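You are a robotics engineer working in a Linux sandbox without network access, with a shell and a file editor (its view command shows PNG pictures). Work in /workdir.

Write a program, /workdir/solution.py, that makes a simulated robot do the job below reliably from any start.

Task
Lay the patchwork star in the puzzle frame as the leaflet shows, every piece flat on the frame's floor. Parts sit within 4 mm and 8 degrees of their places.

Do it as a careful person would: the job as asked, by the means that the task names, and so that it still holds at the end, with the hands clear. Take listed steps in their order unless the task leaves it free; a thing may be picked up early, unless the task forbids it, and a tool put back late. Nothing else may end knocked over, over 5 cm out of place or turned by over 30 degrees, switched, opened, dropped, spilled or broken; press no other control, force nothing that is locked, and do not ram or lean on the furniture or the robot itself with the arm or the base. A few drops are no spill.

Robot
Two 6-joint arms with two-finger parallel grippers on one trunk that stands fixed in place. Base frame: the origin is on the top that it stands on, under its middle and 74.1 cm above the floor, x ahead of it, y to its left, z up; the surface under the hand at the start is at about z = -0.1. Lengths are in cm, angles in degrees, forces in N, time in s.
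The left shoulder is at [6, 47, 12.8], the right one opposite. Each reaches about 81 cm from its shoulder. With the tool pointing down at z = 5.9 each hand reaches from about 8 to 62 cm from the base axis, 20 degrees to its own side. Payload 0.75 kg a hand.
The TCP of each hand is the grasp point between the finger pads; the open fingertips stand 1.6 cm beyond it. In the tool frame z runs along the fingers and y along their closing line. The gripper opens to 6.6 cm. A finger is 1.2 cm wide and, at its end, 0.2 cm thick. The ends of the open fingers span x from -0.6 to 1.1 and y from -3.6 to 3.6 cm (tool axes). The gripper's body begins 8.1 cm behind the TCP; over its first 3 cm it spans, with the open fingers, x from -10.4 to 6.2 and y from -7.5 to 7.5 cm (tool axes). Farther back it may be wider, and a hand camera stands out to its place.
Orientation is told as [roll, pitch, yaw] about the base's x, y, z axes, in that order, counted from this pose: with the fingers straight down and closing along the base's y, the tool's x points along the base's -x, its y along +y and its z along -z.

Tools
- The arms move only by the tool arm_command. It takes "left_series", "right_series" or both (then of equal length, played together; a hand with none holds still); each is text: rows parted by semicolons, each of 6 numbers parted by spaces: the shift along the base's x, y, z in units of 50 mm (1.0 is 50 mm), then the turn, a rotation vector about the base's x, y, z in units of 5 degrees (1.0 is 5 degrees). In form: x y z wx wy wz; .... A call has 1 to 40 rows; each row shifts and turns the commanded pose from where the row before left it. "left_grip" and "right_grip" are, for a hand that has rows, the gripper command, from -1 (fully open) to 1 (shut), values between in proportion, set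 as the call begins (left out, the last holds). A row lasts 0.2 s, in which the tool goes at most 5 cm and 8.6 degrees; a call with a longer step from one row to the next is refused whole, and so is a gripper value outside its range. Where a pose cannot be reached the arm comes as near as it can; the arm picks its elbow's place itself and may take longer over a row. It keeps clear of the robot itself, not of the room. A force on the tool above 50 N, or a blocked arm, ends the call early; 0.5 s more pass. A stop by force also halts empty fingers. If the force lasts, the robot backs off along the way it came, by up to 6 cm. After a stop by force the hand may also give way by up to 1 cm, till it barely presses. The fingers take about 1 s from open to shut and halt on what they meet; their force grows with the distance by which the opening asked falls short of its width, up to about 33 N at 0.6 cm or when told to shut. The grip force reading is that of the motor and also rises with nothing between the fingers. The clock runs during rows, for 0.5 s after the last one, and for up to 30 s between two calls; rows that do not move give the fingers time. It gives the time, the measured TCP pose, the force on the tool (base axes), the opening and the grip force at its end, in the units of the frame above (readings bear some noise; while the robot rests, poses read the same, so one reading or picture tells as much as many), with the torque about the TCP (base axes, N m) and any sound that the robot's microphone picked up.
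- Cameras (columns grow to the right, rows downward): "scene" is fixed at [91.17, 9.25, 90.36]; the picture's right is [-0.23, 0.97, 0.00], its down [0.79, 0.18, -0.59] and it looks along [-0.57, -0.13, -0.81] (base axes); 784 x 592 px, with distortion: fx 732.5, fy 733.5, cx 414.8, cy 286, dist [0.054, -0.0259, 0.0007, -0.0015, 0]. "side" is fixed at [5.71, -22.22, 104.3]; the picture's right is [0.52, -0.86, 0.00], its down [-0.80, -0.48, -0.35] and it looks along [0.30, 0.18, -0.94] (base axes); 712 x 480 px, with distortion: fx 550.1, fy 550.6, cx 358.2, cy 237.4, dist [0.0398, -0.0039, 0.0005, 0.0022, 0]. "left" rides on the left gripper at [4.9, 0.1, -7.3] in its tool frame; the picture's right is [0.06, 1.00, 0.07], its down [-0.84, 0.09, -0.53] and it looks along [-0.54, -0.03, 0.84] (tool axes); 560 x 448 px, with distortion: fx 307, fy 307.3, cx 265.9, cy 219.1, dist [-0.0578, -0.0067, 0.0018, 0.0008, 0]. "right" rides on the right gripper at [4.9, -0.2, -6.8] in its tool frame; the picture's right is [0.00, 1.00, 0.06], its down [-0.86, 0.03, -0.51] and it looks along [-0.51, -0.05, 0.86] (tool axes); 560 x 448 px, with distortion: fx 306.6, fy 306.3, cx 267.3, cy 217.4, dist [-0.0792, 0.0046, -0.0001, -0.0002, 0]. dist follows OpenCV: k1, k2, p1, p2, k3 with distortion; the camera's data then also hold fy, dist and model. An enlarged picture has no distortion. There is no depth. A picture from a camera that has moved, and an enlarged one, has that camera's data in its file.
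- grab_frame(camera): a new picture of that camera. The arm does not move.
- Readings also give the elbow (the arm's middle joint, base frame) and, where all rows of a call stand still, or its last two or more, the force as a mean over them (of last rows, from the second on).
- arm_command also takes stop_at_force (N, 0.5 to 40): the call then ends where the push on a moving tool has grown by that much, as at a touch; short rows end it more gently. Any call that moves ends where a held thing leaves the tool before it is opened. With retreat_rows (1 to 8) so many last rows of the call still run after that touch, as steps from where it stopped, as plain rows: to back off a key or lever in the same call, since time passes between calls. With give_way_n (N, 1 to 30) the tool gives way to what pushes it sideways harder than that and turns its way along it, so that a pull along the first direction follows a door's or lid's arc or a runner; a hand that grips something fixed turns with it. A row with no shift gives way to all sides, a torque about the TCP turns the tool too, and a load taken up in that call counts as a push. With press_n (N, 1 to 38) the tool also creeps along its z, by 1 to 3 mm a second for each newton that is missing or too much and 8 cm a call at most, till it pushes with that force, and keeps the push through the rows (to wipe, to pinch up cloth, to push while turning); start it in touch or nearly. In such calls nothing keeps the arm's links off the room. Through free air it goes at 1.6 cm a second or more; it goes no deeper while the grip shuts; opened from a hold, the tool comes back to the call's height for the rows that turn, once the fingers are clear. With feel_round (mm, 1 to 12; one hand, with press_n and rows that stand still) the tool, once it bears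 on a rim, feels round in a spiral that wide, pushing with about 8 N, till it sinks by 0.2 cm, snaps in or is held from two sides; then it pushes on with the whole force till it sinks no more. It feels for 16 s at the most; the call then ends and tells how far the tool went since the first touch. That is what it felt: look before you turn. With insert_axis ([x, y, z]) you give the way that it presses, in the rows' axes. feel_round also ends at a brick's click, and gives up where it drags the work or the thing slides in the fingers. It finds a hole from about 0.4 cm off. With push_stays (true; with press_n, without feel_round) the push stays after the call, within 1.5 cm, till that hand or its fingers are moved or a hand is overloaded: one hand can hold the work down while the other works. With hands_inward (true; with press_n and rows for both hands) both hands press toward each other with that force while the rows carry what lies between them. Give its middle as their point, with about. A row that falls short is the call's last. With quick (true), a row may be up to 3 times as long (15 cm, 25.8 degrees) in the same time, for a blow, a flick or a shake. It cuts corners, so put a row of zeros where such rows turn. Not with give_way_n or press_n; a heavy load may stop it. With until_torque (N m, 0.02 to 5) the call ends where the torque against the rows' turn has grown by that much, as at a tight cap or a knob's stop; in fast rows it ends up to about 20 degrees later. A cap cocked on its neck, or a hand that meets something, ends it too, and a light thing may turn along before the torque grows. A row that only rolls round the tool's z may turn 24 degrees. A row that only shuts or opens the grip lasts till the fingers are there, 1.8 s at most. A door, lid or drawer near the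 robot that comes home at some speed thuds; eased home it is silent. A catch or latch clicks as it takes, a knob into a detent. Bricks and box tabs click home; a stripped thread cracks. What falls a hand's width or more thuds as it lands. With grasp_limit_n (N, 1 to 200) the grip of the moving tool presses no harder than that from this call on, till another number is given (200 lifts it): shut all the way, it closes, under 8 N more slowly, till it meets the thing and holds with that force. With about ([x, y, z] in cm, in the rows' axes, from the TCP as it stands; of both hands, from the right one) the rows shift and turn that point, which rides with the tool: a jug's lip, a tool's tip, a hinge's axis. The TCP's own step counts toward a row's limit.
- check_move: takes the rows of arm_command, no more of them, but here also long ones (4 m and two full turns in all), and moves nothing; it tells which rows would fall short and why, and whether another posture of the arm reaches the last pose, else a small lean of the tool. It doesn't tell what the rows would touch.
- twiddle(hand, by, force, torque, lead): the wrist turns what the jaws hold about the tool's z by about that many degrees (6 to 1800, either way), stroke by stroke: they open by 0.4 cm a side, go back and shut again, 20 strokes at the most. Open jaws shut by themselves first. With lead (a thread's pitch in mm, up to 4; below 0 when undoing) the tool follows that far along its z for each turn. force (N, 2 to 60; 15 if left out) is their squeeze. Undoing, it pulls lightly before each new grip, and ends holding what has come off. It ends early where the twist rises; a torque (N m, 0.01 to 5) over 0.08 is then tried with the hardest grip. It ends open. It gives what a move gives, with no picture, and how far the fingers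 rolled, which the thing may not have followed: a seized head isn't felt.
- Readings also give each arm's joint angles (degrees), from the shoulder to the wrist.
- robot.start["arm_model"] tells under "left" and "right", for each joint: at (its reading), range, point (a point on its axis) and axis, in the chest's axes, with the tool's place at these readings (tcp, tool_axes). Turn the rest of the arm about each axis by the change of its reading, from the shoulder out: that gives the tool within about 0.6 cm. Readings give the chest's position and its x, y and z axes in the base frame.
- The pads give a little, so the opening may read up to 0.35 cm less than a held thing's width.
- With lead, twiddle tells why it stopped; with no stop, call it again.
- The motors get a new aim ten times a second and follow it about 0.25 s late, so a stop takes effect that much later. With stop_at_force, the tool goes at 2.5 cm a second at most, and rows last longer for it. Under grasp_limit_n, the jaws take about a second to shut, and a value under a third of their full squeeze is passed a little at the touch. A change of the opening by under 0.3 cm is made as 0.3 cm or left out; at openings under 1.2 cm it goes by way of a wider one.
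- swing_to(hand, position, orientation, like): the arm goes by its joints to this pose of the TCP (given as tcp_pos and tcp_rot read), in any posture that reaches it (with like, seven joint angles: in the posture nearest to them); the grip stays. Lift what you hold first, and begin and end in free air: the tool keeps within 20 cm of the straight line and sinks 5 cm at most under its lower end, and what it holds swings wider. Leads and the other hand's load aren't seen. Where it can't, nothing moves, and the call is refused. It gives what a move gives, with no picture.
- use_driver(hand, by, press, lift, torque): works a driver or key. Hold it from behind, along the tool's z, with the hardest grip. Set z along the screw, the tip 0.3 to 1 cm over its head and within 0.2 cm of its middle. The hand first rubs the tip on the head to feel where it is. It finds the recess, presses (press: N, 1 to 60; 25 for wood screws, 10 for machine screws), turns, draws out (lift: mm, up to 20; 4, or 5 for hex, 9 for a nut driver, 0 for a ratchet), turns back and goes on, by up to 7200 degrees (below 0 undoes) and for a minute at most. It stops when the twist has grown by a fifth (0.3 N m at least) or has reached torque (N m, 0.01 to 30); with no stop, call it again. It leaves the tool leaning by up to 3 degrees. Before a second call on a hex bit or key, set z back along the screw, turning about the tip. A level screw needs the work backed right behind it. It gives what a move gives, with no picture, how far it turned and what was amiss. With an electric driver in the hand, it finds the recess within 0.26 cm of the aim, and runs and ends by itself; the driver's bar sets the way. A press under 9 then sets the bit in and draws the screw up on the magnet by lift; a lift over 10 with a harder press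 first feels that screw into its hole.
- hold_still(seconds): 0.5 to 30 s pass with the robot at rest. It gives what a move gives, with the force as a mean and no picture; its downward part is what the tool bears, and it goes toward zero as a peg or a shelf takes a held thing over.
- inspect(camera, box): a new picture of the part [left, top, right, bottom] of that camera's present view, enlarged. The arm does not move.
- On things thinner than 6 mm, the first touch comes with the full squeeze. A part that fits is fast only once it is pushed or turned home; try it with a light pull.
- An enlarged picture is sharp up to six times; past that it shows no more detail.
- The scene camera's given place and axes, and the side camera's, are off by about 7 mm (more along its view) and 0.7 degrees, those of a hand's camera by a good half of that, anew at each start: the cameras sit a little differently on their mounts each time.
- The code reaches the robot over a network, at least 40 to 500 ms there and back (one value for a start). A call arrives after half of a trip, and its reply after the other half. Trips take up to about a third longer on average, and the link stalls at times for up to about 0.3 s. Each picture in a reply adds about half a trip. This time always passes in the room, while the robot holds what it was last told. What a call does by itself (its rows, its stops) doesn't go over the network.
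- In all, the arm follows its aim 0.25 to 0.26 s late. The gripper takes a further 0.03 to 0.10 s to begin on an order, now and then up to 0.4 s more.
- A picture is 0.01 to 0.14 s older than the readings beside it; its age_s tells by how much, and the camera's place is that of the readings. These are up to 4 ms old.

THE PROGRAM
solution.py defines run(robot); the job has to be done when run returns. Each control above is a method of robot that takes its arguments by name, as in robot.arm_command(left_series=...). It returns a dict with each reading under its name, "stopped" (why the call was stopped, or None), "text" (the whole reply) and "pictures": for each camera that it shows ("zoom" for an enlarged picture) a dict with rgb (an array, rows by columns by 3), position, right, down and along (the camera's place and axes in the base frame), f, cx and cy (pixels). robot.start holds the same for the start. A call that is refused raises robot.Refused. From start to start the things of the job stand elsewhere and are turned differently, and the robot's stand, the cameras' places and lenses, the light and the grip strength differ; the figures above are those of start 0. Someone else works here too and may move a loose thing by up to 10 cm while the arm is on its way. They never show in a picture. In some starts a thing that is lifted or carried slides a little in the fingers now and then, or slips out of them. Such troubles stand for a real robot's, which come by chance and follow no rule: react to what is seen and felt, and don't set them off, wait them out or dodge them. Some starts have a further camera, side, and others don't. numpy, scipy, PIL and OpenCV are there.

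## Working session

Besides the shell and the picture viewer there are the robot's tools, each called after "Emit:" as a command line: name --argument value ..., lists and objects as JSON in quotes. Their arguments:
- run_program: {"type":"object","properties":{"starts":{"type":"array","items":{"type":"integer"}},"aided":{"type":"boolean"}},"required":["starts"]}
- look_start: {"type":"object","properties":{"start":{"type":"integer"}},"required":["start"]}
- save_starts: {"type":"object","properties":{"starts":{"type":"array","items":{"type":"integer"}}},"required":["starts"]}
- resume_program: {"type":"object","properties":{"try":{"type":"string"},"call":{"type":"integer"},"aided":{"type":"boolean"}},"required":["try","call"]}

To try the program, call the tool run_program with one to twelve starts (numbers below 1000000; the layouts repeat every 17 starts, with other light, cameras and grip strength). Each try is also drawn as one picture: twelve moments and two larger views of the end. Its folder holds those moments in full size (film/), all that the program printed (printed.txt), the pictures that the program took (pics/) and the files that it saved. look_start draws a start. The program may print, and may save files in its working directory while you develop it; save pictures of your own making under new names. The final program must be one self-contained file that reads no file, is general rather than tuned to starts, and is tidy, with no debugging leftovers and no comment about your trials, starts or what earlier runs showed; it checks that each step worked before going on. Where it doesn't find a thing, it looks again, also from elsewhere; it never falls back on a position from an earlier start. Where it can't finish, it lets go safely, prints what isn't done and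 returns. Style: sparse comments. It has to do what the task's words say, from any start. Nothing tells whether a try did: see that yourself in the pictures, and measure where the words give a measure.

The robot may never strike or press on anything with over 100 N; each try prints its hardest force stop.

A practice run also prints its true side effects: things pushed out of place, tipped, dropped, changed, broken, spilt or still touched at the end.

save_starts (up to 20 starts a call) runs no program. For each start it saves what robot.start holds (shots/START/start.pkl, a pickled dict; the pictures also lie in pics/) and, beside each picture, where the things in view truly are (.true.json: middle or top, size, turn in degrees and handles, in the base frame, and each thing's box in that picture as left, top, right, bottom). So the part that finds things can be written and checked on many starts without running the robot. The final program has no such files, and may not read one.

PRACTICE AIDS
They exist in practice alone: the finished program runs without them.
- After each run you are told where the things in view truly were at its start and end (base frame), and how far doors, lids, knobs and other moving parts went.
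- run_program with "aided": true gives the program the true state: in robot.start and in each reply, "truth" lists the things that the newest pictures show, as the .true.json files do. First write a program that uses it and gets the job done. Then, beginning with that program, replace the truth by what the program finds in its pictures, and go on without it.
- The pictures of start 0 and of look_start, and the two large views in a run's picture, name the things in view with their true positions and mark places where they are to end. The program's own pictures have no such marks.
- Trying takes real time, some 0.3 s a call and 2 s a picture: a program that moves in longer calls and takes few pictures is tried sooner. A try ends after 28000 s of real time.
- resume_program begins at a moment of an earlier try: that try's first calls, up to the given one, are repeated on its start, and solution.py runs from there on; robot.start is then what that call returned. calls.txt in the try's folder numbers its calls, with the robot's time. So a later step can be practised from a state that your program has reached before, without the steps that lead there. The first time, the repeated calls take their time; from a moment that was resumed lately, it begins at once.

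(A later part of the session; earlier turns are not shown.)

```bash
cd /workdir && ls && wc -l src/*.py && cat src/a_geo.py src/b_vis.py
```

```text
dev
pics
runs
shots
solution.py
src
src_v1
start0
tmp
  194 src/a_geo.py
  224 src/b_vis.py
  154 src/c_find.py
  270 src/d_arm.py
  199 src/e_scene.py
  135 src/f_plan.py
  331 src/g_job.py
 1507 total
"""Lays the patchwork star in its frame, guided by the hand cameras. Lengths in cm, angles in radians."""
from collections import Counter, namedtuple
from contextlib import suppress
from copy import copy
from itertools import product
from operator import itemgetter

import cv2
import numpy as np
from scipy import ndimage
from scipy.optimize import linear_sum_assignment
from scipy.spatial.transform import Rotation

DEG = np.pi / 180
UP = np.array([0.0, 0.0, 1.0])
TOOL_DOWN = np.diag([-1.0, 1.0, -1.0])

# The puzzle's proportions, in cells of its 4 x 4 grid.
INSET = 0.0073
THICKNESS = 0.2
KNOB_HEIGHT = 0.42
KNOB_RADIUS = 0.138
FRAME_OUTER = 2.411
FRAME_INNER = 2.02
FRAME_HEIGHT = 0.489
FRAME_DEPTH = 0.156
COUNTS = {"yellow": 1, "green": 4, "red": 4, "blue": 4, "white": 4}


class Trouble(Exception):
    """A step did not work."""


def turn(vector):
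    return cv2.Rodrigues(np.asarray(vector, float))[0]


def turn_of(matrix):
    return Rotation.from_matrix(matrix[:3, :3]).as_rotvec()


def about(axis, angle):
    cross = np.cross(np.eye(3), np.eye(3)["xyz".index(axis)])
    angle = np.asarray(angle)[..., None, None]
    return np.eye(3) + np.sin(angle) * cross + (1 - np.cos(angle)) * (cross @ cross)


def pose(position=(0, 0, 0), rotation=np.eye(3)):
    result = np.zeros(np.broadcast_shapes(np.shape(position)[:-1], rotation.shape[:-2]) + (4, 4))
    result[..., :3, :3], result[..., :3, 3], result[..., 3, 3] = rotation, position, 1
    return result


def flat(x, y, z, yaw):
    return pose((x, y, z), turn(UP * yaw))


def inverse(p):
    return pose(-p[:3, :3].T @ p[:3, 3], p[:3, :3].T)


def apply(p, points):
    return np.asarray(points, float) @ p[:3, :3].T + p[:3, 3]


def shifted(p, shift):
    return pose(p[..., :3, 3] + shift, p[..., :3, :3])


def stepped(p, step):
    """The pose shifted and turned about its own origin, in the world's axes."""
    return pose(p[:3, 3] + step[:3], turn(step[3:]) @ p[:3, :3])


def step_between(a, b):
    return np.r_[b[:3, 3] - a[:3, 3], turn_of(b @ inverse(a))]


def nudge(step):
    return pose(step[:3], turn(step[3:]))


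def within(across, height, tilt, yaw):
    return np.array([across, across, height, tilt * DEG, tilt * DEG, yaw * DEG])


def yaw_of(p):
    return np.arctan2(p[1, 0] - p[0, 1], p[0, 0] + p[1, 1])


def tilt_of(p):
    return np.arccos(np.clip(p[2, 2], -1, 1))


def wrap(angle, period=2 * np.pi):
    return (angle + period / 2) % period - period / 2


def norm(v):
    return np.linalg.norm(v, axis=-1)


def unit(v):
    return v / (norm(v)[..., None] + 1e-12)


def raised(points, z=0.0):
    return np.c_[points, np.full(len(points), z)]


def square(half):
    return half * np.array([[-1.0, -1], [1, -1], [1, 1], [-1, 1]])


def triangle(leg):
    return (leg - INSET * (2 + 2 ** 0.5)) * np.array([[-1.0, -1], [2, -1], [-1, 2]]) / 3


def circle(radius, count=10):
    angles = np.arange(count) * 2 * np.pi / count
    return radius * np.c_[np.cos(angles), np.sin(angles)]


def sides(polygon):
    """Outward normals and offsets of an anticlockwise convex polygon."""
    normals = unit(np.roll(polygon, -1, -2) - polygon) @ np.array([[0.0, -1], [1, 0]])
    return normals, (normals * polygon).sum(-1)


def rim_points(polygon, offset, count, trim=0.0):
    """Points along each side of a polygon, set outward by the offset."""
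    shares = np.linspace(trim, 1 - trim, count)[:, None, None]
    return (polygon + shares * (np.roll(polygon, -1, 0) - polygon) + offset * sides(polygon)[0]).reshape(-1, 2)


def gap_between(a, b):
    """Widest separation of two convex polygons across one of their sides; negative if they overlap."""
    pairs = (a, *sides(b)), (b, *sides(a))
    return np.maximum(*[((q @ np.swapaxes(n, -1, -2)).min(-2) - d).max(-1) for q, n, d in pairs])


OUTLINES = {"green": square(0.5 - INSET), "white": triangle(2 ** 0.5), "red": triangle(1),
            "blue": triangle(1), "yellow": square(1 - INSET), "frame": square(FRAME_OUTER)}
WALLS = [np.array([[-FRAME_OUTER, FRAME_INNER], [FRAME_OUTER, FRAME_INNER], [FRAME_OUTER, FRAME_OUTER],
                   [-FRAME_OUTER, FRAME_OUTER]]) @ turn(UP * k * np.pi / 2)[:2, :2].T for k in range(4)]


class Body:
    """A piece or the frame; its pose is that of the middle of its top face."""

    def __init__(self, kind, place, seen_from=np.inf):
        self.kind = kind
        self.pose = place
        self.seen_from = seen_from
        self.misses = 0
        self.outline = OUTLINES[kind]
        self.period = np.pi / 2 if len(self.outline) == 4 else 2 * np.pi

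    def loops(self):
        return [self.outline, square(FRAME_INNER)[::-1]] if self.kind == "frame" else [self.outline]

    def prisms(self):
        if self.kind == "frame":
            return [(wall, -FRAME_HEIGHT, 0) for wall in WALLS]
        return [(self.outline, -THICKNESS, 0), (circle(KNOB_RADIUS * 1.05), 0, KNOB_HEIGHT)]

    def footprint(self, cell):
        return apply(self.pose, raised(self.outline) * cell)[:, :2]


class Slot:
    """A piece's place in the frame, in cells. Pieces are laid a little outward to leave room for the last one."""

    # Role: place, yaw, outward shift, and the offset at which the piece is lowered before it slides home.
    ROLES = {"corner": ((1.5, 1.5), 0, (0.033, 0.033), (-0.12, -0.12)),
             "side": ((0, 5 / 3), 45, (0, 0.035), (0, -0.12)),
             "left": ((-2 / 3, 4 / 3), 0, (-0.018, 0.043), (0.06, -0.15)),
             "right": ((2 / 3, 4 / 3), 90, (0.018, 0.043), (-0.06, -0.15)),
             "middle": ((0, 0), 0, (0, 0), (0, 0))}

    def __init__(self, kind, role, quarter):
        place, yaw, outward, offset = self.ROLES[role]
        turned = flat(0, 0, 0, quarter * np.pi / 2)
        self.kind = kind
        self.place = turned @ flat(*place, THICKNESS - FRAME_DEPTH, yaw * DEG)
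        self.outward, self.offset = apply(turned, raised([outward, offset]))


def star(left, right):
    """The slots in the leaflet's order, given the colours left and right of the topmost large triangle."""
    steps = zip(("green", "white", left, right, "yellow"), Slot.ROLES)
    return [Slot(kind, role, quarter) for kind, role in steps for quarter in range(COUNTS[kind])]


# Hue, its tolerance and least saturation of each colour, in white-balanced log colour.
COLOURS = {"green": (140, 26, 0.13), "red": (28, 33, 0.2), "blue": (249, 35, 0.14),
           "yellow": (77, 18, 0.24), "frame": (52, 36, 0.08), "knob": (64, 28, 0.13)}
TO_OPPONENT = np.array([[1 / 3, 1 / 3, 1 / 3], [0.7071, -0.7071, 0], [0.4082, 0.4082, -0.8165]], np.float32).T


def ramp(value, low, high):
    return np.clip((value - low) / (high - low), 0, 1)


def opponent(rgb):
    """Log brightness, red-green and yellow-blue."""
    return np.log(rgb + 6) @ TO_OPPONENT


def likeness(colour, kind):
    saturation = np.hypot(colour[..., 1], colour[..., 2])
    if kind == "white":
        return ramp(saturation, 0.2, 0.1)
    hue, tolerance, least = COLOURS[kind]
    off = np.abs(wrap(np.arctan2(colour[..., 2], colour[..., 1]) - hue * DEG)) / DEG
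    return ramp(off, 1.3 * tolerance, 0.7 * tolerance) * ramp(saturation, 0.7 * least, 1.3 * least)


def sample(image, pixels):
    grid = np.asarray(pixels, np.float32).reshape(-1, pixels.shape[-2], 2)
    found = cv2.remap(image, grid, None, cv2.INTER_LINEAR, borderMode=cv2.BORDER_REPLICATE)
    return found.reshape(pixels.shape[:-1] + image.shape[2:])


class View:
    """A picture with its lens, the camera's estimated pose and a mask of the usable pixels."""

    def __init__(self, picture, grey=(0, 0, 0)):
        self.rgb = cv2.GaussianBlur(picture["rgb"].astype(np.float32), (0, 0), 0.7)
        self.grey = np.array(grey, np.float32)
        self.focal = np.array([picture["f"], picture.get("fy", picture["f"])])
        self.centre = np.array([picture["cx"], picture["cy"]])
        self.dist = np.array(picture.get("dist", np.zeros(5)), float)
        axes = np.array([picture["right"], picture["down"], picture["along"]]).T
        self.pose = pose(picture["position"], Rotation.from_matrix(axes).as_matrix())
        self.clear = np.zeros(self.rgb.shape[:2], np.float32)
        self.clear[2:-2, 2:-2] = 1

    def colours(self, rgb=None):
        return opponent(self.rgb if rgb is None else rgb) - self.grey

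    def project(self, points):
        local = apply(inverse(self.pose), points)
        x, y = np.moveaxis(np.clip(local[..., :2] / np.maximum(local[..., 2:], 1e-3), -30, 30), -1, 0)
        k1, k2, p1, p2, k3 = self.dist
        r2 = np.minimum(x * x + y * y, 2.6)
        radial = 1 + r2 * (k1 + r2 * (k2 + r2 * k3)) + 2 * np.clip(p1 * y + p2 * x, -0.01, 0.01)
        return np.stack([x * radial + p2 * r2, y * radial + p1 * r2], -1) * self.focal + self.centre

    def rays(self, pixels):
        points = ((np.asarray(pixels, float) - self.centre) / self.focal).reshape(-1, 1, 2)
        return raised(cv2.undistortPoints(points, np.eye(3), self.dist)[:, 0], 1) @ self.pose[:3, :3].T

    def on_level(self, pixels, z):
        rays, eye = self.rays(pixels), self.pose[:3, 3]
        return eye + rays * ((z - eye[2]) / np.minimum(rays[:, 2:], -1e-3))

    def shows(self, points):
        return sample(self.clear, self.project(points)) > 0.99

    def slant(self, points):
        offset = self.pose[:3, 3] - points
        return np.arctan2(norm(offset[..., :2]), offset[..., 2])

    def cover(self, body, cell):
        """Takes a body out of the usable pixels."""
        for polygon, low, high in body.prisms():
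            rim = rim_points(polygon, 0.03, 5)
            pixels = self.project(apply(body.pose, np.r_[raised(rim, low), raised(rim, high)] * cell))
            cv2.fillConvexPoly(self.clear, cv2.convexHull(pixels.astype(np.int32)), 0)


def hidden(view, points, body, cell, margin, knob_only=False):
    """Which points lie behind the body."""
    into = inverse(body.pose)
    eye, ends = apply(into, view.pose[:3, 3]) / cell, apply(into, points) / cell
    result = np.zeros(len(points), bool)
    for polygon, low, high in body.prisms():
        if knob_only and high <= 0:
            continue
        normals, offsets = sides(polygon)
        normals = np.vstack([raised(normals), UP, -UP])
        offsets = np.r_[offsets + margin, high + margin if high > 0 else -0.03, -low]
        room, rate = offsets - normals @ eye, (ends - eye) @ normals.T
        reach = room / np.where(np.abs(rate) < 1e-9, 1e-9, rate)
        result |= np.where(rate < 0, reach, 0).max(1) < np.minimum(np.where(rate >= 0, reach, 1).min(1), 1)
    return result


class Edges:
    """The places where a picture shows the outline of a body's top face, near where it is expected."""

    def __init__(self, view, body, others, cell, reach):
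        self.body = body
        self.local, along, self.side = self._outline_points(view, cell)
        axes, points = body.pose[:3, :3], apply(body.pose, self.local * cell)
        both = np.r_[points, points - axes[:, 2] * THICKNESS * cell]
        visible = view.shows(both)
        for other in others:
            near = "frame" in (body.kind, other.kind) or norm(other.pose[:3, 3] - body.pose[:3, 3]) < 2.6 * cell
            if near and visible.any():
                visible &= ~hidden(view, both, other, cell, 0.025, other is body)
        keep, foot_shows = visible.reshape(2, -1)
        self.share = keep.mean()
        self.local, self.side, along, points = self.local[keep], self.side[keep], along[keep], points[keep]
        self.count = len(points)
        self.good = np.zeros(self.count, bool)
        if not self.count:
            return
        self.pixels = view.project(points)
        tangents = unit(view.project(points + 0.02 * along @ axes.T) - self.pixels)
        self.normals = tangents @ np.array([[0.0, 1], [-1, 0]])
        flank = ((view.project(both[len(keep):][keep]) - self.pixels) * self.normals).sum(1)
        self._search(view, tangents, np.clip(flank, 0, 25)[:, None], foot_shows[keep, None], reach)

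    def _outline_points(self, view, cell):
        local, along, side = [], [], []
        for loop in self.body.loops():
            for a, b in zip(raised(loop), raised(np.roll(loop, -1, 0))):
                distance = norm(apply(self.body.pose, (a + b) / 2 * cell) - view.pose[:3, 3])
                count = int(np.clip(norm(b - a) * cell * view.focal[0] / distance / 5, 8, 70))
                trim = 0.06 / norm(b - a)
                local.append(a + np.linspace(trim, 1 - trim, count)[:, None] * (b - a))
                along.append(np.tile(unit(b - a), (count, 1)))
                side.append(np.full(count, len(side)))
        return np.vstack(local), np.vstack(along), np.concatenate(side)

    def _search(self, view, tangents, flank, foot_shows, reach):
        """Scores each step of colour across the outline, as the face's edge and as the foot of its flank."""
        kind = self.body.kind
        steps = np.arange(-reach - 4, reach + 5 + int(flank.max()))
        line = self.pixels[:, None] + steps[:, None] * self.normals[:, None]
        rgb = sum(sample(view.rgb, line + s * tangents[:, None]) for s in (-1.5, 0, 1.5)) / 3
        colour = view.colours(rgb)
        like, light = likeness(colour, kind), colour[..., 0]
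        change = norm(np.roll(rgb, -1, 1) - np.roll(rgb, 1, 1))
        before, after = np.roll(change, 1, 1), np.roll(change, -1, 1)
        inner_like, inner_light = np.roll(like, 3, 1), np.roll(light, 2, 1)
        outer_like, outer_light = np.roll(like, -3, 1), np.roll(light, -2, 1)
        strength = change / (rgb.mean(-1) + 25)
        peak = (change >= before) & (change > after) & (strength > 0.035) & (sample(view.clear, line) > 0.99)
        place = steps + np.clip(0.5 * (before - after) / (before + after - 2 * change - 1e-6), -0.5, 0.5)
        own = light[(like > 0.5) & (steps < max(-1, reach - 8))]
        shade = (np.percentile(own, 85 if kind == "white" else 60) if own.size else 5.0) - inner_light
        bright = ramp(shade, 0.55, 0.15) if kind == "white" else ramp(shade, 0.9, 0.2)
        darker, ends = ramp(inner_light - outer_light, 0, 0.08), ramp(inner_like - outer_like, 0.1, 0.5)
        wide = flank > 5
        if kind == "frame":
            top, foot = np.where(wide, darker, np.maximum(darker, ends)), 0 * ends
        else:
            goes_on = darker if kind == "white" else 0.3 * darker + outer_like * (0.25 + 0.45 * darker)
            top = np.where(wide & foot_shows, goes_on, np.maximum(darker, ends * ((flank < 1) | ~foot_shows)))
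            foot = ends * foot_shows * np.where(wide, 0.6, 1 - darker)
        self.offset = np.c_[place, place - flank]
        self.score = np.c_[top * bright, foot] * np.tile(np.tanh(strength / 0.25) * peak * inner_like, 2)
        self.score *= np.abs(self.offset) <= reach + 0.5

    def residuals(self, view, cell, width):
        """Distances to the best edges, their weights and their derivatives by the points' places."""
        points = apply(self.body.pose, self.local * cell)
        here = view.project(points)
        slope = np.stack([((view.project(points + 1e-3 * axis) - here) * self.normals).sum(1) / 1e-3
                          for axis in np.eye(3)], 1)
        miss = self.offset - ((here - self.pixels) * self.normals).sum(1)[:, None]
        merit = self.score / (1 + (miss / width) ** 2) ** 2
        best = np.arange(self.count), merit.argmax(1)
        self.miss = miss[best]
        self.good = (np.abs(self.miss) < 1.5) & (self.score[best] > 0.05)
        return self.miss, merit[best], slope, points

    def support(self):
        return self.good.mean() if self.count else 0.0

    def sides_found(self):
        return int((np.bincount(self.side[self.good]) >= 3).sum())


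def fit(view, spreads, others, cell, reach, camera_spread=np.zeros((6, 6)), pivot=np.zeros(3)):
    """Moves the bodies and the camera, within their spreads, onto the edges in the picture.

    A spread is a matrix whose columns are the likely shifts and turns: a body's in its own axes, the camera's in
    the world's axes about the pivot. Returns each body's edges and the camera's covariance.
    """
    size = 6 + 6 * len(spreads)
    total, everything = np.zeros(size), list(dict.fromkeys([*spreads, *others]))
    for span in reach:
        edges = {body: Edges(view, body, everything, cell, span) for body in spreads}
        for width in np.geomspace(1.5 * span, max(1.5, span / 6), 7):
            normal, pull = np.eye(size), -total
            for index, (body, edge) in enumerate(edges.items(), 1):
                if not edge.count:
                    continue
                miss, weight, slope, points = edge.residuals(view, cell, width)
                own, columns = slope @ body.pose[:3, :3], np.r_[:6, 6 * index:6 * index + 6]
                rows = np.c_[-np.c_[slope, np.cross(points - pivot, slope)] @ camera_spread,
                             np.c_[own, np.cross(edge.local * cell, own)] @ spreads[body]]
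                weighted = rows.T * weight / (1 + (width / 3) ** 2)
                normal[np.ix_(columns, columns)] += weighted @ rows
                pull[columns] += weighted @ miss
            step = np.linalg.solve(normal, pull)
            total += step
            view.pose = pose(pivot) @ nudge(camera_spread @ step[:6]) @ pose(-pivot) @ view.pose
            for (body, spread), part in zip(spreads.items(), step[6:].reshape(-1, 6)):
                body.pose = body.pose @ nudge(spread @ part)
    return edges, camera_spread @ np.linalg.inv(normal)[:6, :6] @ camera_spread.T


def spread_of(across, height, tilt, yaw):
    return np.diag(within(across, height, tilt, yaw))


def refit(view, kind, guess, others, cell, spread, doubt):
    """A piece fitted to the picture from a guess that may be `doubt` off; its edges hold it as their body."""
    body = Body(kind, guess)
    span = int(np.clip(doubt * view.focal[0] / norm(guess[:3, 3] - view.pose[:3, 3]), 5, 40))
    return fit(view, {body: spread}, others, cell, (span, span // 2, 4) if span > 12 else (span, 4))[0][body]
```

```bash
cd /workdir && cat src/c_find.py src/d_arm.py
```

```text
class Grid:
    """A level raster over part of the table."""

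    def __init__(self, low, high, step):
        self.low, self.step = np.array(low), step
        self.points = np.stack(np.meshgrid(*[np.arange(a, b, step) for a, b in zip(low, high)], indexing="ij"), -1)

    def at(self, field, points):
        index = np.rint((points[..., :2] - self.low) / self.step).astype(np.int32)
        return field[np.clip(index[..., 0], 0, field.shape[0] - 1), np.clip(index[..., 1], 0, field.shape[1] - 1)]

    def redraw(self, view, z):
        """The view's colours on the raster at this height, and where it shows them."""
        points = np.dstack([self.points, np.full(self.points.shape[:2], z)])
        seen = view.shows(points) & (view.slant(points) < 52 * DEG)
        return view.colours(sample(view.rgb, view.project(points))), seen

    def matches(self, centres, yaws, patterns, least, apart, most):
        """The best places and yaws for weighted patterns of points, each looked up in its own field."""
        if not len(centres):
            return []
        scores = np.array([sum(self.at(field, centres[:, None] + points @ about("z", yaw)[:2, :2].T).mean(1)
                               for field, points in patterns) for yaw in yaws])
        best, found = scores.max(0), []
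        while best.max() > least and len(found) < most:
            index = best.argmax()
            found.append((best[index], *centres[index], yaws[scores[:, index].argmax()]))
            best[norm(centres - centres[index]) < apart] = least
        return found


def grid_under(view, z, step):
    eye = view.pose[:3, 3]
    return Grid(eye[:2] - 1.3 * (eye[2] - z), eye[:2] + 1.3 * (eye[2] - z), step)


def frame_guesses(view, z, cell, scales):
    """Likely poses of the frame, best first."""
    grid = grid_under(view, z, 0.3)
    colour, seen = grid.redraw(view, z)
    wood = cv2.GaussianBlur(((likeness(colour, "frame") - 0.3) * seen).astype(np.float32), (0, 0), 1)
    centres = grid.points[::3, ::3][ndimage.maximum_filter(seen, 41)[::3, ::3]]
    found = []
    for scale in scales:
        wall, inside, outside = (rim_points(square(half), 0, 9, 0.05) * cell * scale for half in (2.22, 1.75, 2.75))
        patterns = (wood, wall), (-0.4 * np.maximum(wood, 0), inside), (-0.6 * np.maximum(wood, 0), outside)
        found += grid.matches(centres, np.radians(np.arange(0, 90, 5)), patterns, 0.1, cell, 3)
    return [flat(x, y, z, yaw) for _, x, y, yaw in sorted(found, reverse=True)[:4]]


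def piece_guesses(view, z, cell, kinds):
    """Likely kinds and poses of pieces whose top faces are near this height."""
    grid = grid_under(view, z, 0.17)
    colour, seen = grid.redraw(view, z - THICKNESS * cell / 2)
    knob = 0.6 * likeness(colour, "knob")
    for kind in kinds:
        like = (likeness(colour, kind) * seen).astype(np.float32)
        if kind == "white":
            around = cv2.blur(like * colour[..., 0], (65, 65)) / (cv2.blur(like, (65, 65)) + 1e-4)
            like *= ramp(colour[..., 0] - around, -0.02, 0.14)
        body = Body(kind, None)
        outline = body.outline * cell
        dense = cv2.blur(like, (int(0.7 * cell / grid.step),) * 2) > 0.25
        inner = np.r_[rim_points(outline * 0.8, 0, 6, 0.05), rim_points(outline * 0.5, 0, 3, 0.15)]
        patterns = (np.where(seen, np.maximum(like, knob), 0.4), inner), (-0.7 * like, rim_points(outline, 0.5, 6, 0.05))
        for _, x, y, yaw in grid.matches(grid.points[::2, ::2][dense[::2, ::2]], np.arange(0, body.period, 9 * DEG),
                                         patterns, 0.4, 0.5 * norm(outline).max(), COUNTS[kind] + 3):
            yield kind, flat(x, y, z, yaw)


def coloured_right(view, body, cell):
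    """Whether the picture has the colours of a piece's face and knob where they belong."""
    found = []
    for kind, points in ((body.kind, raised(rim_points(body.outline * 0.75, 0, 8))),
                         ("knob", raised(circle(KNOB_RADIUS / 2), KNOB_HEIGHT * 0.85))):
        points = apply(body.pose, points * cell)
        colours = view.colours(sample(view.rgb, view.project(points)))[view.shows(points)]
        if not len(colours) or likeness(colours, kind).mean() < 0.4:
            return False
        found.append(np.median(colours, 0))
    return norm(found[0] - found[1]) > 0.12


class Room:
    """Where the table is bare, and how deep any other place lies in what may stand tall."""

    HEIGHT = 29

    def __init__(self):
        self.grid = Grid((-10, -80), (85, 80), 0.3)
        self.table = np.zeros(self.grid.points.shape[:2], bool)
        self.low = self.table.copy()
        self.depth = np.maximum(np.abs(self.grid.points[..., 0] - 30) - 22, -10)

    def near(self, body, cell, margin):
        normals, offsets = sides(body.footprint(cell))
        return (self.grid.points @ normals.T - offsets).max(-1) < margin

    def add(self, views, z, frame, pieces, cell):
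        """Takes even areas of the colour round the frame for the table, and those round the pieces for low as well."""
        by_frame = self.near(frame, cell, 4) & ~self.near(frame, cell, 1.5)
        self.low |= np.any([self.near(body, cell, 2) for body in [frame, *pieces]], 0)
        areas, tints = [], []
        for view in views:
            colour, seen = self.grid.redraw(view, z)
            slope = norm(np.concatenate(np.gradient(cv2.GaussianBlur(colour, (0, 0), 1) * [1, 2, 2], axis=(0, 1)), -1))
            labels = ndimage.label(ndimage.binary_erosion(seen & (slope < 0.035), iterations=2))[0]
            tints.append(colour[by_frame & (labels > 0), 1:])
            for label in np.flatnonzero(np.bincount(labels.ravel()) > 60)[1:]:
                areas.append((labels == label, colour[labels == label, 1:].mean(0)))
        table_tint = np.median(np.vstack(tints), 0)
        for area, tint in areas * 4:
            if norm(tint - table_tint) < 0.05 and (area.sum() > 1000 or (area & self.low).sum() > 40):
                self.table |= area
            if (area & (self.table | self.low)).sum() > 40:
                self.low |= area
        grown = ndimage.distance_transform_edt(~self.low) * self.grid.step < 5
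        inward = ndimage.distance_transform_edt(grown) - ndimage.distance_transform_edt(~grown)
        self.depth = 4 - inward * self.grid.step

    def rules_out(self, place):
        return self.low.any() and self.grid.at(self.depth, place[:3, 3]) > 1

    def intrusion(self, points):
        return np.where(points[..., 2] < self.HEIGHT, self.grid.at(self.depth, points), -10).max(-1)

    def bare_spots(self, bodies, cell, radius):
        bare = self.table & ~np.any([self.near(body, cell, 1) for body in bodies], 0)
        return self.grid.points[::10, ::10][ndimage.distance_transform_edt(bare)[::10, ::10] * self.grid.step > radius]


def read_leaflet(view):
    """The slots of the star that the leaflet's drawings show, or None if none can be made out."""
    tints = {"green": (-0.1, -0.3, 0.3), "white": (0.4, 0, 0), "red": (-0.1, 0.5, 0.2), "blue": (-0.15, -0.15, -0.4),
             "yellow": (0.1, 0.2, 0.7)}
    choices = star("red", "blue"), star("blue", "red")
    points = np.vstack([apply(slot.place, raised(OUTLINES[slot.kind] * 0.5))[:, :2] for slot in choices[0]])
    expected = np.array([[tints[slot.kind] for slot in slots for _ in OUTLINES[slot.kind]] for slots in choices])
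    expected = unit((expected - expected.mean(1, keepdims=True)).reshape(2, -1))
    colour = (view.colours() * [0.5, 1, 1]).astype(np.float32)
    turned = np.vstack([scale * points @ about("z", np.radians(np.arange(0, 90, 3)))[:, :2, :2] for scale in (0.95, 1.05)])
    best = np.zeros(2)
    for level in (0.2, 0.3, 0.45, 0.6, 0.8):
        yellow = ndimage.binary_opening((colour[..., 2] - np.abs(colour[..., 1] - 0.15)) * view.clear > level, iterations=2)
        for contour in cv2.findContours(yellow.astype(np.uint8), cv2.RETR_EXTERNAL, cv2.CHAIN_APPROX_NONE)[0]:
            m = cv2.moments(contour)
            if m["m00"] < 150:
                continue
            stretch = np.linalg.cholesky(np.array([[m["mu20"], m["mu11"]], [m["mu11"], m["mu02"]]]) * 3 / m["m00"])
            found = sample(colour, turned * [1, -1] @ stretch.T + np.array([m["m10"], m["m01"]]) / m["m00"])
            best = np.maximum(best, (unit((found - found.mean(1, keepdims=True)).reshape(len(found), -1)) @ expected.T).max(0))
    return choices[best.argmax()] if best.max() > 0.75 and np.ptp(best) > 0.15 else None


def tool_axes(yaw, lean=0.0):
    """Fingers down, closing across the yaw direction and leaning along it."""
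    return about("z", yaw) @ about("y", -lean) @ TOOL_DOWN


def eased(count):
    return (1 - np.cos(np.linspace(0, np.pi, count + 1)[1:])) / 2


class Chain:
    """Closed-form kinematics of waist, shoulder, elbow and a three-axis wrist."""

    JOINTS = [0, 1, 3, 4, 5, 6]
    COMFORT = np.radians([[-150, 150], [-90, 66], [32, 180], [-60, 60], [25, 120], [-165, 165]])

    def __init__(self, model, chest):
        at = np.radians(model["at"])[self.JOINTS]
        points, axes = np.array(model["point"])[self.JOINTS], np.array(model["axis"])[self.JOINTS]
        tool = Rotation.from_matrix(np.array(model["tool_axes"]).T).as_matrix()
        upper, fore = points[2] - points[1], points[4] - points[2]
        heading = np.arctan2(-axes[1, 0], axes[1, 1])
        dips = [np.arctan2(-link[2], link @ about("z", heading)[:, 0]) for link in (upper, fore)]
        limits = np.radians(model["range"])[self.JOINTS]
        self.low = np.maximum(limits[:, 0] + 5 * DEG, self.COMFORT[:, 0])
        self.high = np.minimum(limits[:, 1] - 5 * DEG, self.COMFORT[:, 1])
        self.shoulder = points[1] + chest
        self.links = norm(upper), norm(fore)
        self.hand = tool.T @ (model["tcp"] - points[4])
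        self.signs = np.sign([axes[0, 2], 1, 1, axes[3] @ fore, 1, axes[5] @ tool[:, 2]])
        self.zero = np.r_[[heading, dips[0], dips[1] - dips[0]] - (self.signs * at)[:3], 0, 0, 0]
        self.flange = np.eye(3)
        self.flange = self.forward(at)[:3, :3].T @ tool

    def hinges(self, joints):
        """The axis of each joint, a point on it, and the tool's pose."""
        axes, points, point, turned = [], [], self.shoulder, np.eye(3)
        for axis, angle, length in zip("zyyxyx", self.signs * joints + self.zero, (0, *self.links, 0, 0, 0)):
            axes.append(turned[:, "xyz".index(axis)])
            points.append(point)
            turned = turned @ about(axis, angle)
            point = point + turned[:, 0] * length
        turned = turned @ self.flange
        return np.array(axes), np.array(points), pose(point + turned @ self.hand, turned)

    def forward(self, joints):
        return self.hinges(joints)[2]

    def wrist(self, tool):
        return tool[..., :3, 3] - tool[..., :3, :3] @ self.hand - self.shoulder

    def joints(self, tool):
        x, y, z = np.moveaxis(self.wrist(tool), -1, 0)
        a, b = self.links
        bend = np.arccos(np.clip((x * x + y * y + z * z - a * a - b * b) / (2 * a * b), -1, 1))
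        heading = np.arctan2(y, x)
        dip = np.arctan2(-z, np.hypot(x, y)) - np.arctan2(b * np.sin(bend), a + b * np.cos(bend))
        r = about("y", -dip - bend) @ about("z", -heading) @ tool[..., :3, :3] @ self.flange.T
        angles = np.stack([heading, dip, bend, np.arctan2(r[..., 1, 0], -r[..., 2, 0]),
                           np.arccos(np.clip(r[..., 0, 0], -1, 1)), np.arctan2(r[..., 0, 1], r[..., 0, 2])], -1)
        return wrap((angles - self.zero) * self.signs)

    def strain(self, tool):
        """Zero in easy postures, about one at a joint's limit and infinite beyond it."""
        joints = self.joints(tool)
        room = np.minimum(joints - self.low, self.high - joints)
        return np.where(room < 0, np.inf, ramp(room, 20 * DEG, 0) ** 2).sum(-1)

    def arc(self, start, end, pace=3.0):
        """Tool poses that swing the wrist round the shoulder, keeping a held piece level."""
        ends = []
        for tool in (start, end):
            wrist = self.wrist(tool)
            heading, yaw = np.arctan2(wrist[1], wrist[0]), yaw_of(tool[:3, :3] @ TOOL_DOWN)
            roll = -self.signs[5] * self.joints(tool)[5]
            tilt = turn_of(about("z", -yaw) @ tool[:3, :3] @ TOOL_DOWN)
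            ends.append(np.r_[heading, norm(wrist[:2]), wrist[2], heading + roll + wrap(yaw - heading - roll), tilt])
        change = ends[1] - ends[0]
        length = norm(change[:3] * [max(ends[0][1], ends[1][1]), 1, 1]) + 20 * norm(change[4:]) + 8 * abs(change[3])
        count = int(np.pi / 2 * max(length / pace, norm(change[3:]) / (2.3 * DEG * pace))) + 3
        path = []
        for heading, radius, height, yaw, *tilt in ends[0] + eased(count)[:, None] * change:
            axes = about("z", yaw) @ turn(tilt) @ TOOL_DOWN
            path.append(pose(self.shoulder + about("z", heading) @ [radius, 0, height] + axes @ self.hand, axes))


class HandCamera:
    """A hand camera's seat on the tool, its white balance and the part of its picture that the fingers hide."""

    # A finger's silhouette in the tool's axes, with y counted outward from its pad.
    FINGER = np.array([[1.46, 1.41, -1.5], [0.8, 0.15, 1.6], [0.8, 0, 1.6], [-0.21, 0, 1.6], [-1.3, 0.26, -2.0]])

    def __init__(self, pictures, readings, opening):
        views = [View(picture) for picture in pictures]
        seats = [inverse(reading) @ view.pose for reading, view in zip(readings, views)]
        self.told_seat = stepped(seats[0], np.mean([step_between(seats[0], seat) for seat in seats], 0))
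        for view in views:
            view.pose = self.told_seat
        shift = np.zeros(3)
        for span, count, width in ((0.9, 19, 3.0), (0.16, 17, 1.2)):
            trials = shift + np.stack(np.meshgrid(*[np.linspace(-span, span, count)] * 3), -1).reshape(-1, 3)
            shift = trials[np.argmax(self._contrast(views, opening, trials, width) - 0.02 * norm(trials) ** 2)]
        self.seat = shifted(self.told_seat, shift)
        self.grey = self._grey(views)
        rows, columns = views[0].clear.shape
        pixels = np.stack(np.meshgrid(np.arange(columns), np.arange(rows)), -1).reshape(-1, 2)
        self.rays = unit(views[0].rays(pixels)).reshape(rows, columns, 3).astype(np.float32)

    def _fingers(self, opening):
        return [(side, (self.FINGER + [0, opening / 2, 0]) * [1, side, 1]) for side in (-1, 1)]

    def _contrast(self, views, opening, shifts, width):
        """How much darker the pictures are inside the fingers' outline than outside, for each shift of the seat."""
        lights, contrasts = [np.log(view.rgb.max(-1) + 15) for view in views], []
        for side, outline in self._fingers(opening):
            for a, b, count in zip(outline, outline[1:], (12, 3, 7, 12)):
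                points = a + np.linspace(0.12, 0.88, count)[:, None] * (b - a) - shifts[:, None]
                pixels = views[0].project(points)
                along = unit(views[0].project(points + 0.01 * (b - a)) - pixels)
                out = side * width * along @ np.array([[0.0, 1], [-1, 0]])
                steps = np.tanh([(sample(light, pixels + out) - sample(light, pixels - out)) / 0.6 for light in lights])
                contrasts.append(np.maximum(steps, -0.5 * steps).mean(0))
        return np.hstack(contrasts).mean(1)

    @staticmethod
    def _grey(views):
        colours = np.vstack([view.colours(cv2.blur(view.rgb, (4, 4))[::4, ::4]).reshape(-1, 3) for view in views])
        tints, grey = colours[colours[:, 0] > 4, 1:], np.array([0.07, 0.1])
        for _ in range(30):
            grey = np.average(tints, 0, np.exp(-norm((tints - grey) / [0.03, 0.06]) ** 2 / 2) + 1e-12)
        return np.r_[0, grey]

    def clear(self, opening):
        clear = self.rays[..., 0] > -2.2 * self.rays[..., 2]
        for side, outline in self._fingers(opening):
            corners = np.r_[outline[:1] + [0, side, 0], outline] - self.seat[:3, 3]
            planes = side * unit(np.cross(corners[:-1], corners[1:]))
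            beyond = self.rays @ planes.T.astype(np.float32) > 0.014
            clear &= beyond[..., -1] | beyond[..., 0] & beyond[..., 1:].any(-1)
        return clear


class Arm:
    """Moves one arm by its readings, corrected by the errors that the calibration has found."""

    # Likely errors: joint angles, their effect on place alone, the tool's seat, the base, and a passing rest.
    PASSING = np.r_[[0.08] * 3, [0.2 * DEG] * 3]
    ERRORS = np.r_[np.radians([0.7, 1, 1, 3, 3, 3, 0.3, 0.3, 0.3, 1.2, 1.2, 0.1]), [0.25] * 3, [0.7 * DEG] * 3,
                   [0.2] * 3, PASSING]
    BACKLASH = np.radians([0.15, 0.55, 0.25, 0.08, 0.08, 0.1])
    JERK = np.radians([0.05, 0.12, 0.2, 0.15, 0.15, 0.15])
    OPEN = 6.6

    def __init__(self, robot, side):
        self.robot, self.side = robot, side
        self.chain = Chain(robot.start["arm_model"][side], np.array(robot.start["chest position"]))
        self.errors = np.zeros(len(self.ERRORS))
        self.play = np.zeros(6)
        self._note(robot.start)
        self.camera = HandCamera([robot.start["pictures"][side]], [self.read], self.opening)
        self.aim = pose(self.read[:3, 3], TOOL_DOWN)

    def _note(self, reply):
        angles = Rotation.from_euler("xyz", reply[self.side + "_tcp_rot"], degrees=True)
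        self.read = pose(reply[self.side + "_tcp_pos"], angles.as_matrix() @ TOOL_DOWN)
        self.opening = reply[self.side + "_opening"]
        self.pressing = reply[self.side + "_wrist_force"][2] > 4.5

    def effects(self, read):
        """How each error shifts and turns the tool."""
        axes, points, _ = self.chain.hinges(self.chain.joints(read))
        levers, none = np.cross(axes, read[:3, 3] - points).T, np.zeros((3, 6))
        seat = np.kron(np.eye(2), read[:3, :3])
        return np.hstack([np.block([[levers, levers], [axes.T, none]]), seat, np.eye(6, 3), np.eye(6)])

    def corrected(self, read):
        return stepped(read, self.effects(read) @ self.errors)

    @property
    def pose(self):
        return self.corrected(self.read)

    def reading_at(self, goal):
        read = goal
        for _ in range(4):
            read = stepped(goal, -self.effects(read) @ self.errors)
        return read

    def _command(self, rows, **options):
        series = ";".join(" ".join(f"{value:.5f}" for value in row / np.repeat([5, 5 * DEG], 3)) for row in rows)
        reply = self.robot.arm_command(**{self.side + "_series": series}, **options)
        self._note(reply)
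        return reply["stopped"]

    def follow(self, changes):
        """Turns the joints row by row, taking up the play of those that move and slackening the others."""
        joints, aims = self.chain.joints(self.aim), [self.aim]
        for change in changes:
            play = np.clip(self.play + change / (0.1 * DEG), -1, 1) * (change != 0)
            joints, self.play = joints + change + self.BACKLASH * (play - self.play), play
            last = aims[-1]
            step = step_between(last, self.chain.forward(joints))
            parts = int(max(norm(step[:3]) / 4.8, norm(step[3:]) / (8.3 * DEG))) + 1
            aims += [stepped(last, step * (part + 1) / parts) for part in range(parts)]
        for first in range(0, len(aims) - 1, 40):
            chunk = aims[first:first + 41]
            stopped = self._command([step_between(a, b) for a, b in zip(chunk, chunk[1:])])
            self.aim = self.read if stopped else chunk[-1]
            if stopped:
                raise Trouble(f"the {self.side} arm was stopped: {stopped}")

    def trace(self, path):
        self.follow(wrap(np.diff(self.chain.joints(np.array([self.read, *path])), axis=0)))

    def swing(self, goal, pace=3.0):
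        self.trace(self.chain.arc(self.read, self.reading_at(goal), pace))

    def glide(self, goal, pace=0.6):
        step = step_between(self.read, self.reading_at(goal))
        count = int(np.pi / 2 * max(norm(step[:3]), 15 * norm(step[3:])) / pace) + 2
        self.trace([stepped(self.read, share * step) for share in eased(count)])

    def inch(self, goal, tolerance):
        """One step toward the goal with as few joints as will do, since each that moves may jerk."""
        miss = step_between(self.pose, goal) / tolerance
        effects = self.effects(self.read)[:, :6] * self.chain.signs / tolerance[:, None]
        options = []
        for used in list(product((0, 1), repeat=6))[1:]:
            part = effects * used
            change = np.linalg.solve(part.T @ part + np.eye(6) / (3 * DEG) ** 2, part.T @ miss)
            options.append((norm(miss - part @ change) ** 2 + ((part * self.JERK) ** 2).sum(), change))
        change = min(options, key=itemgetter(0))[1]
        count = int(np.abs(change).max() / (0.5 * DEG)) + 2
        self.follow([change / count] * count)

    def amiss(self, goal, tolerance):
        miss = np.abs(step_between(self.pose, goal)) / tolerance
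        return np.repeat([norm(miss[:2]), miss[2], norm(miss[3:5]), miss[5]], [2, 1, 2, 1]) > 1

    def settle(self, goal, tolerance, tries=12):
        """Inches up to the goal, but no deeper than where the hand bears on something."""
        for left in range(tries, -1, -1):
            if self.pressing:
                goal = shifted(goal, UP * max(self.pose[2, 3] + 0.1 - goal[2, 3], 0))
            amiss = self.amiss(goal, tolerance)
            if not amiss.any():
                return True
            if left:
                self.inch(goal, np.where(amiss, 0.6, 1) * tolerance)
        return False

    def grip(self, opening):
        self._command(np.zeros((7, 6)), **{self.side + "_grip": 1 - 2 * opening / self.OPEN})

    def picture(self):
        return self.robot.grab_frame(camera=self.side)["pictures"][self.side]

    def view_of(self, picture):
        view = View(picture, self.camera.grey)
        view.read = view.pose @ inverse(self.camera.told_seat)
        view.pose = self.corrected(view.read) @ self.camera.seat
        view.clear *= self.camera.clear(self.opening)
        return view

    def look(self):
        view = self.view_of(self.picture())
        self.read = view.read
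        return view
```

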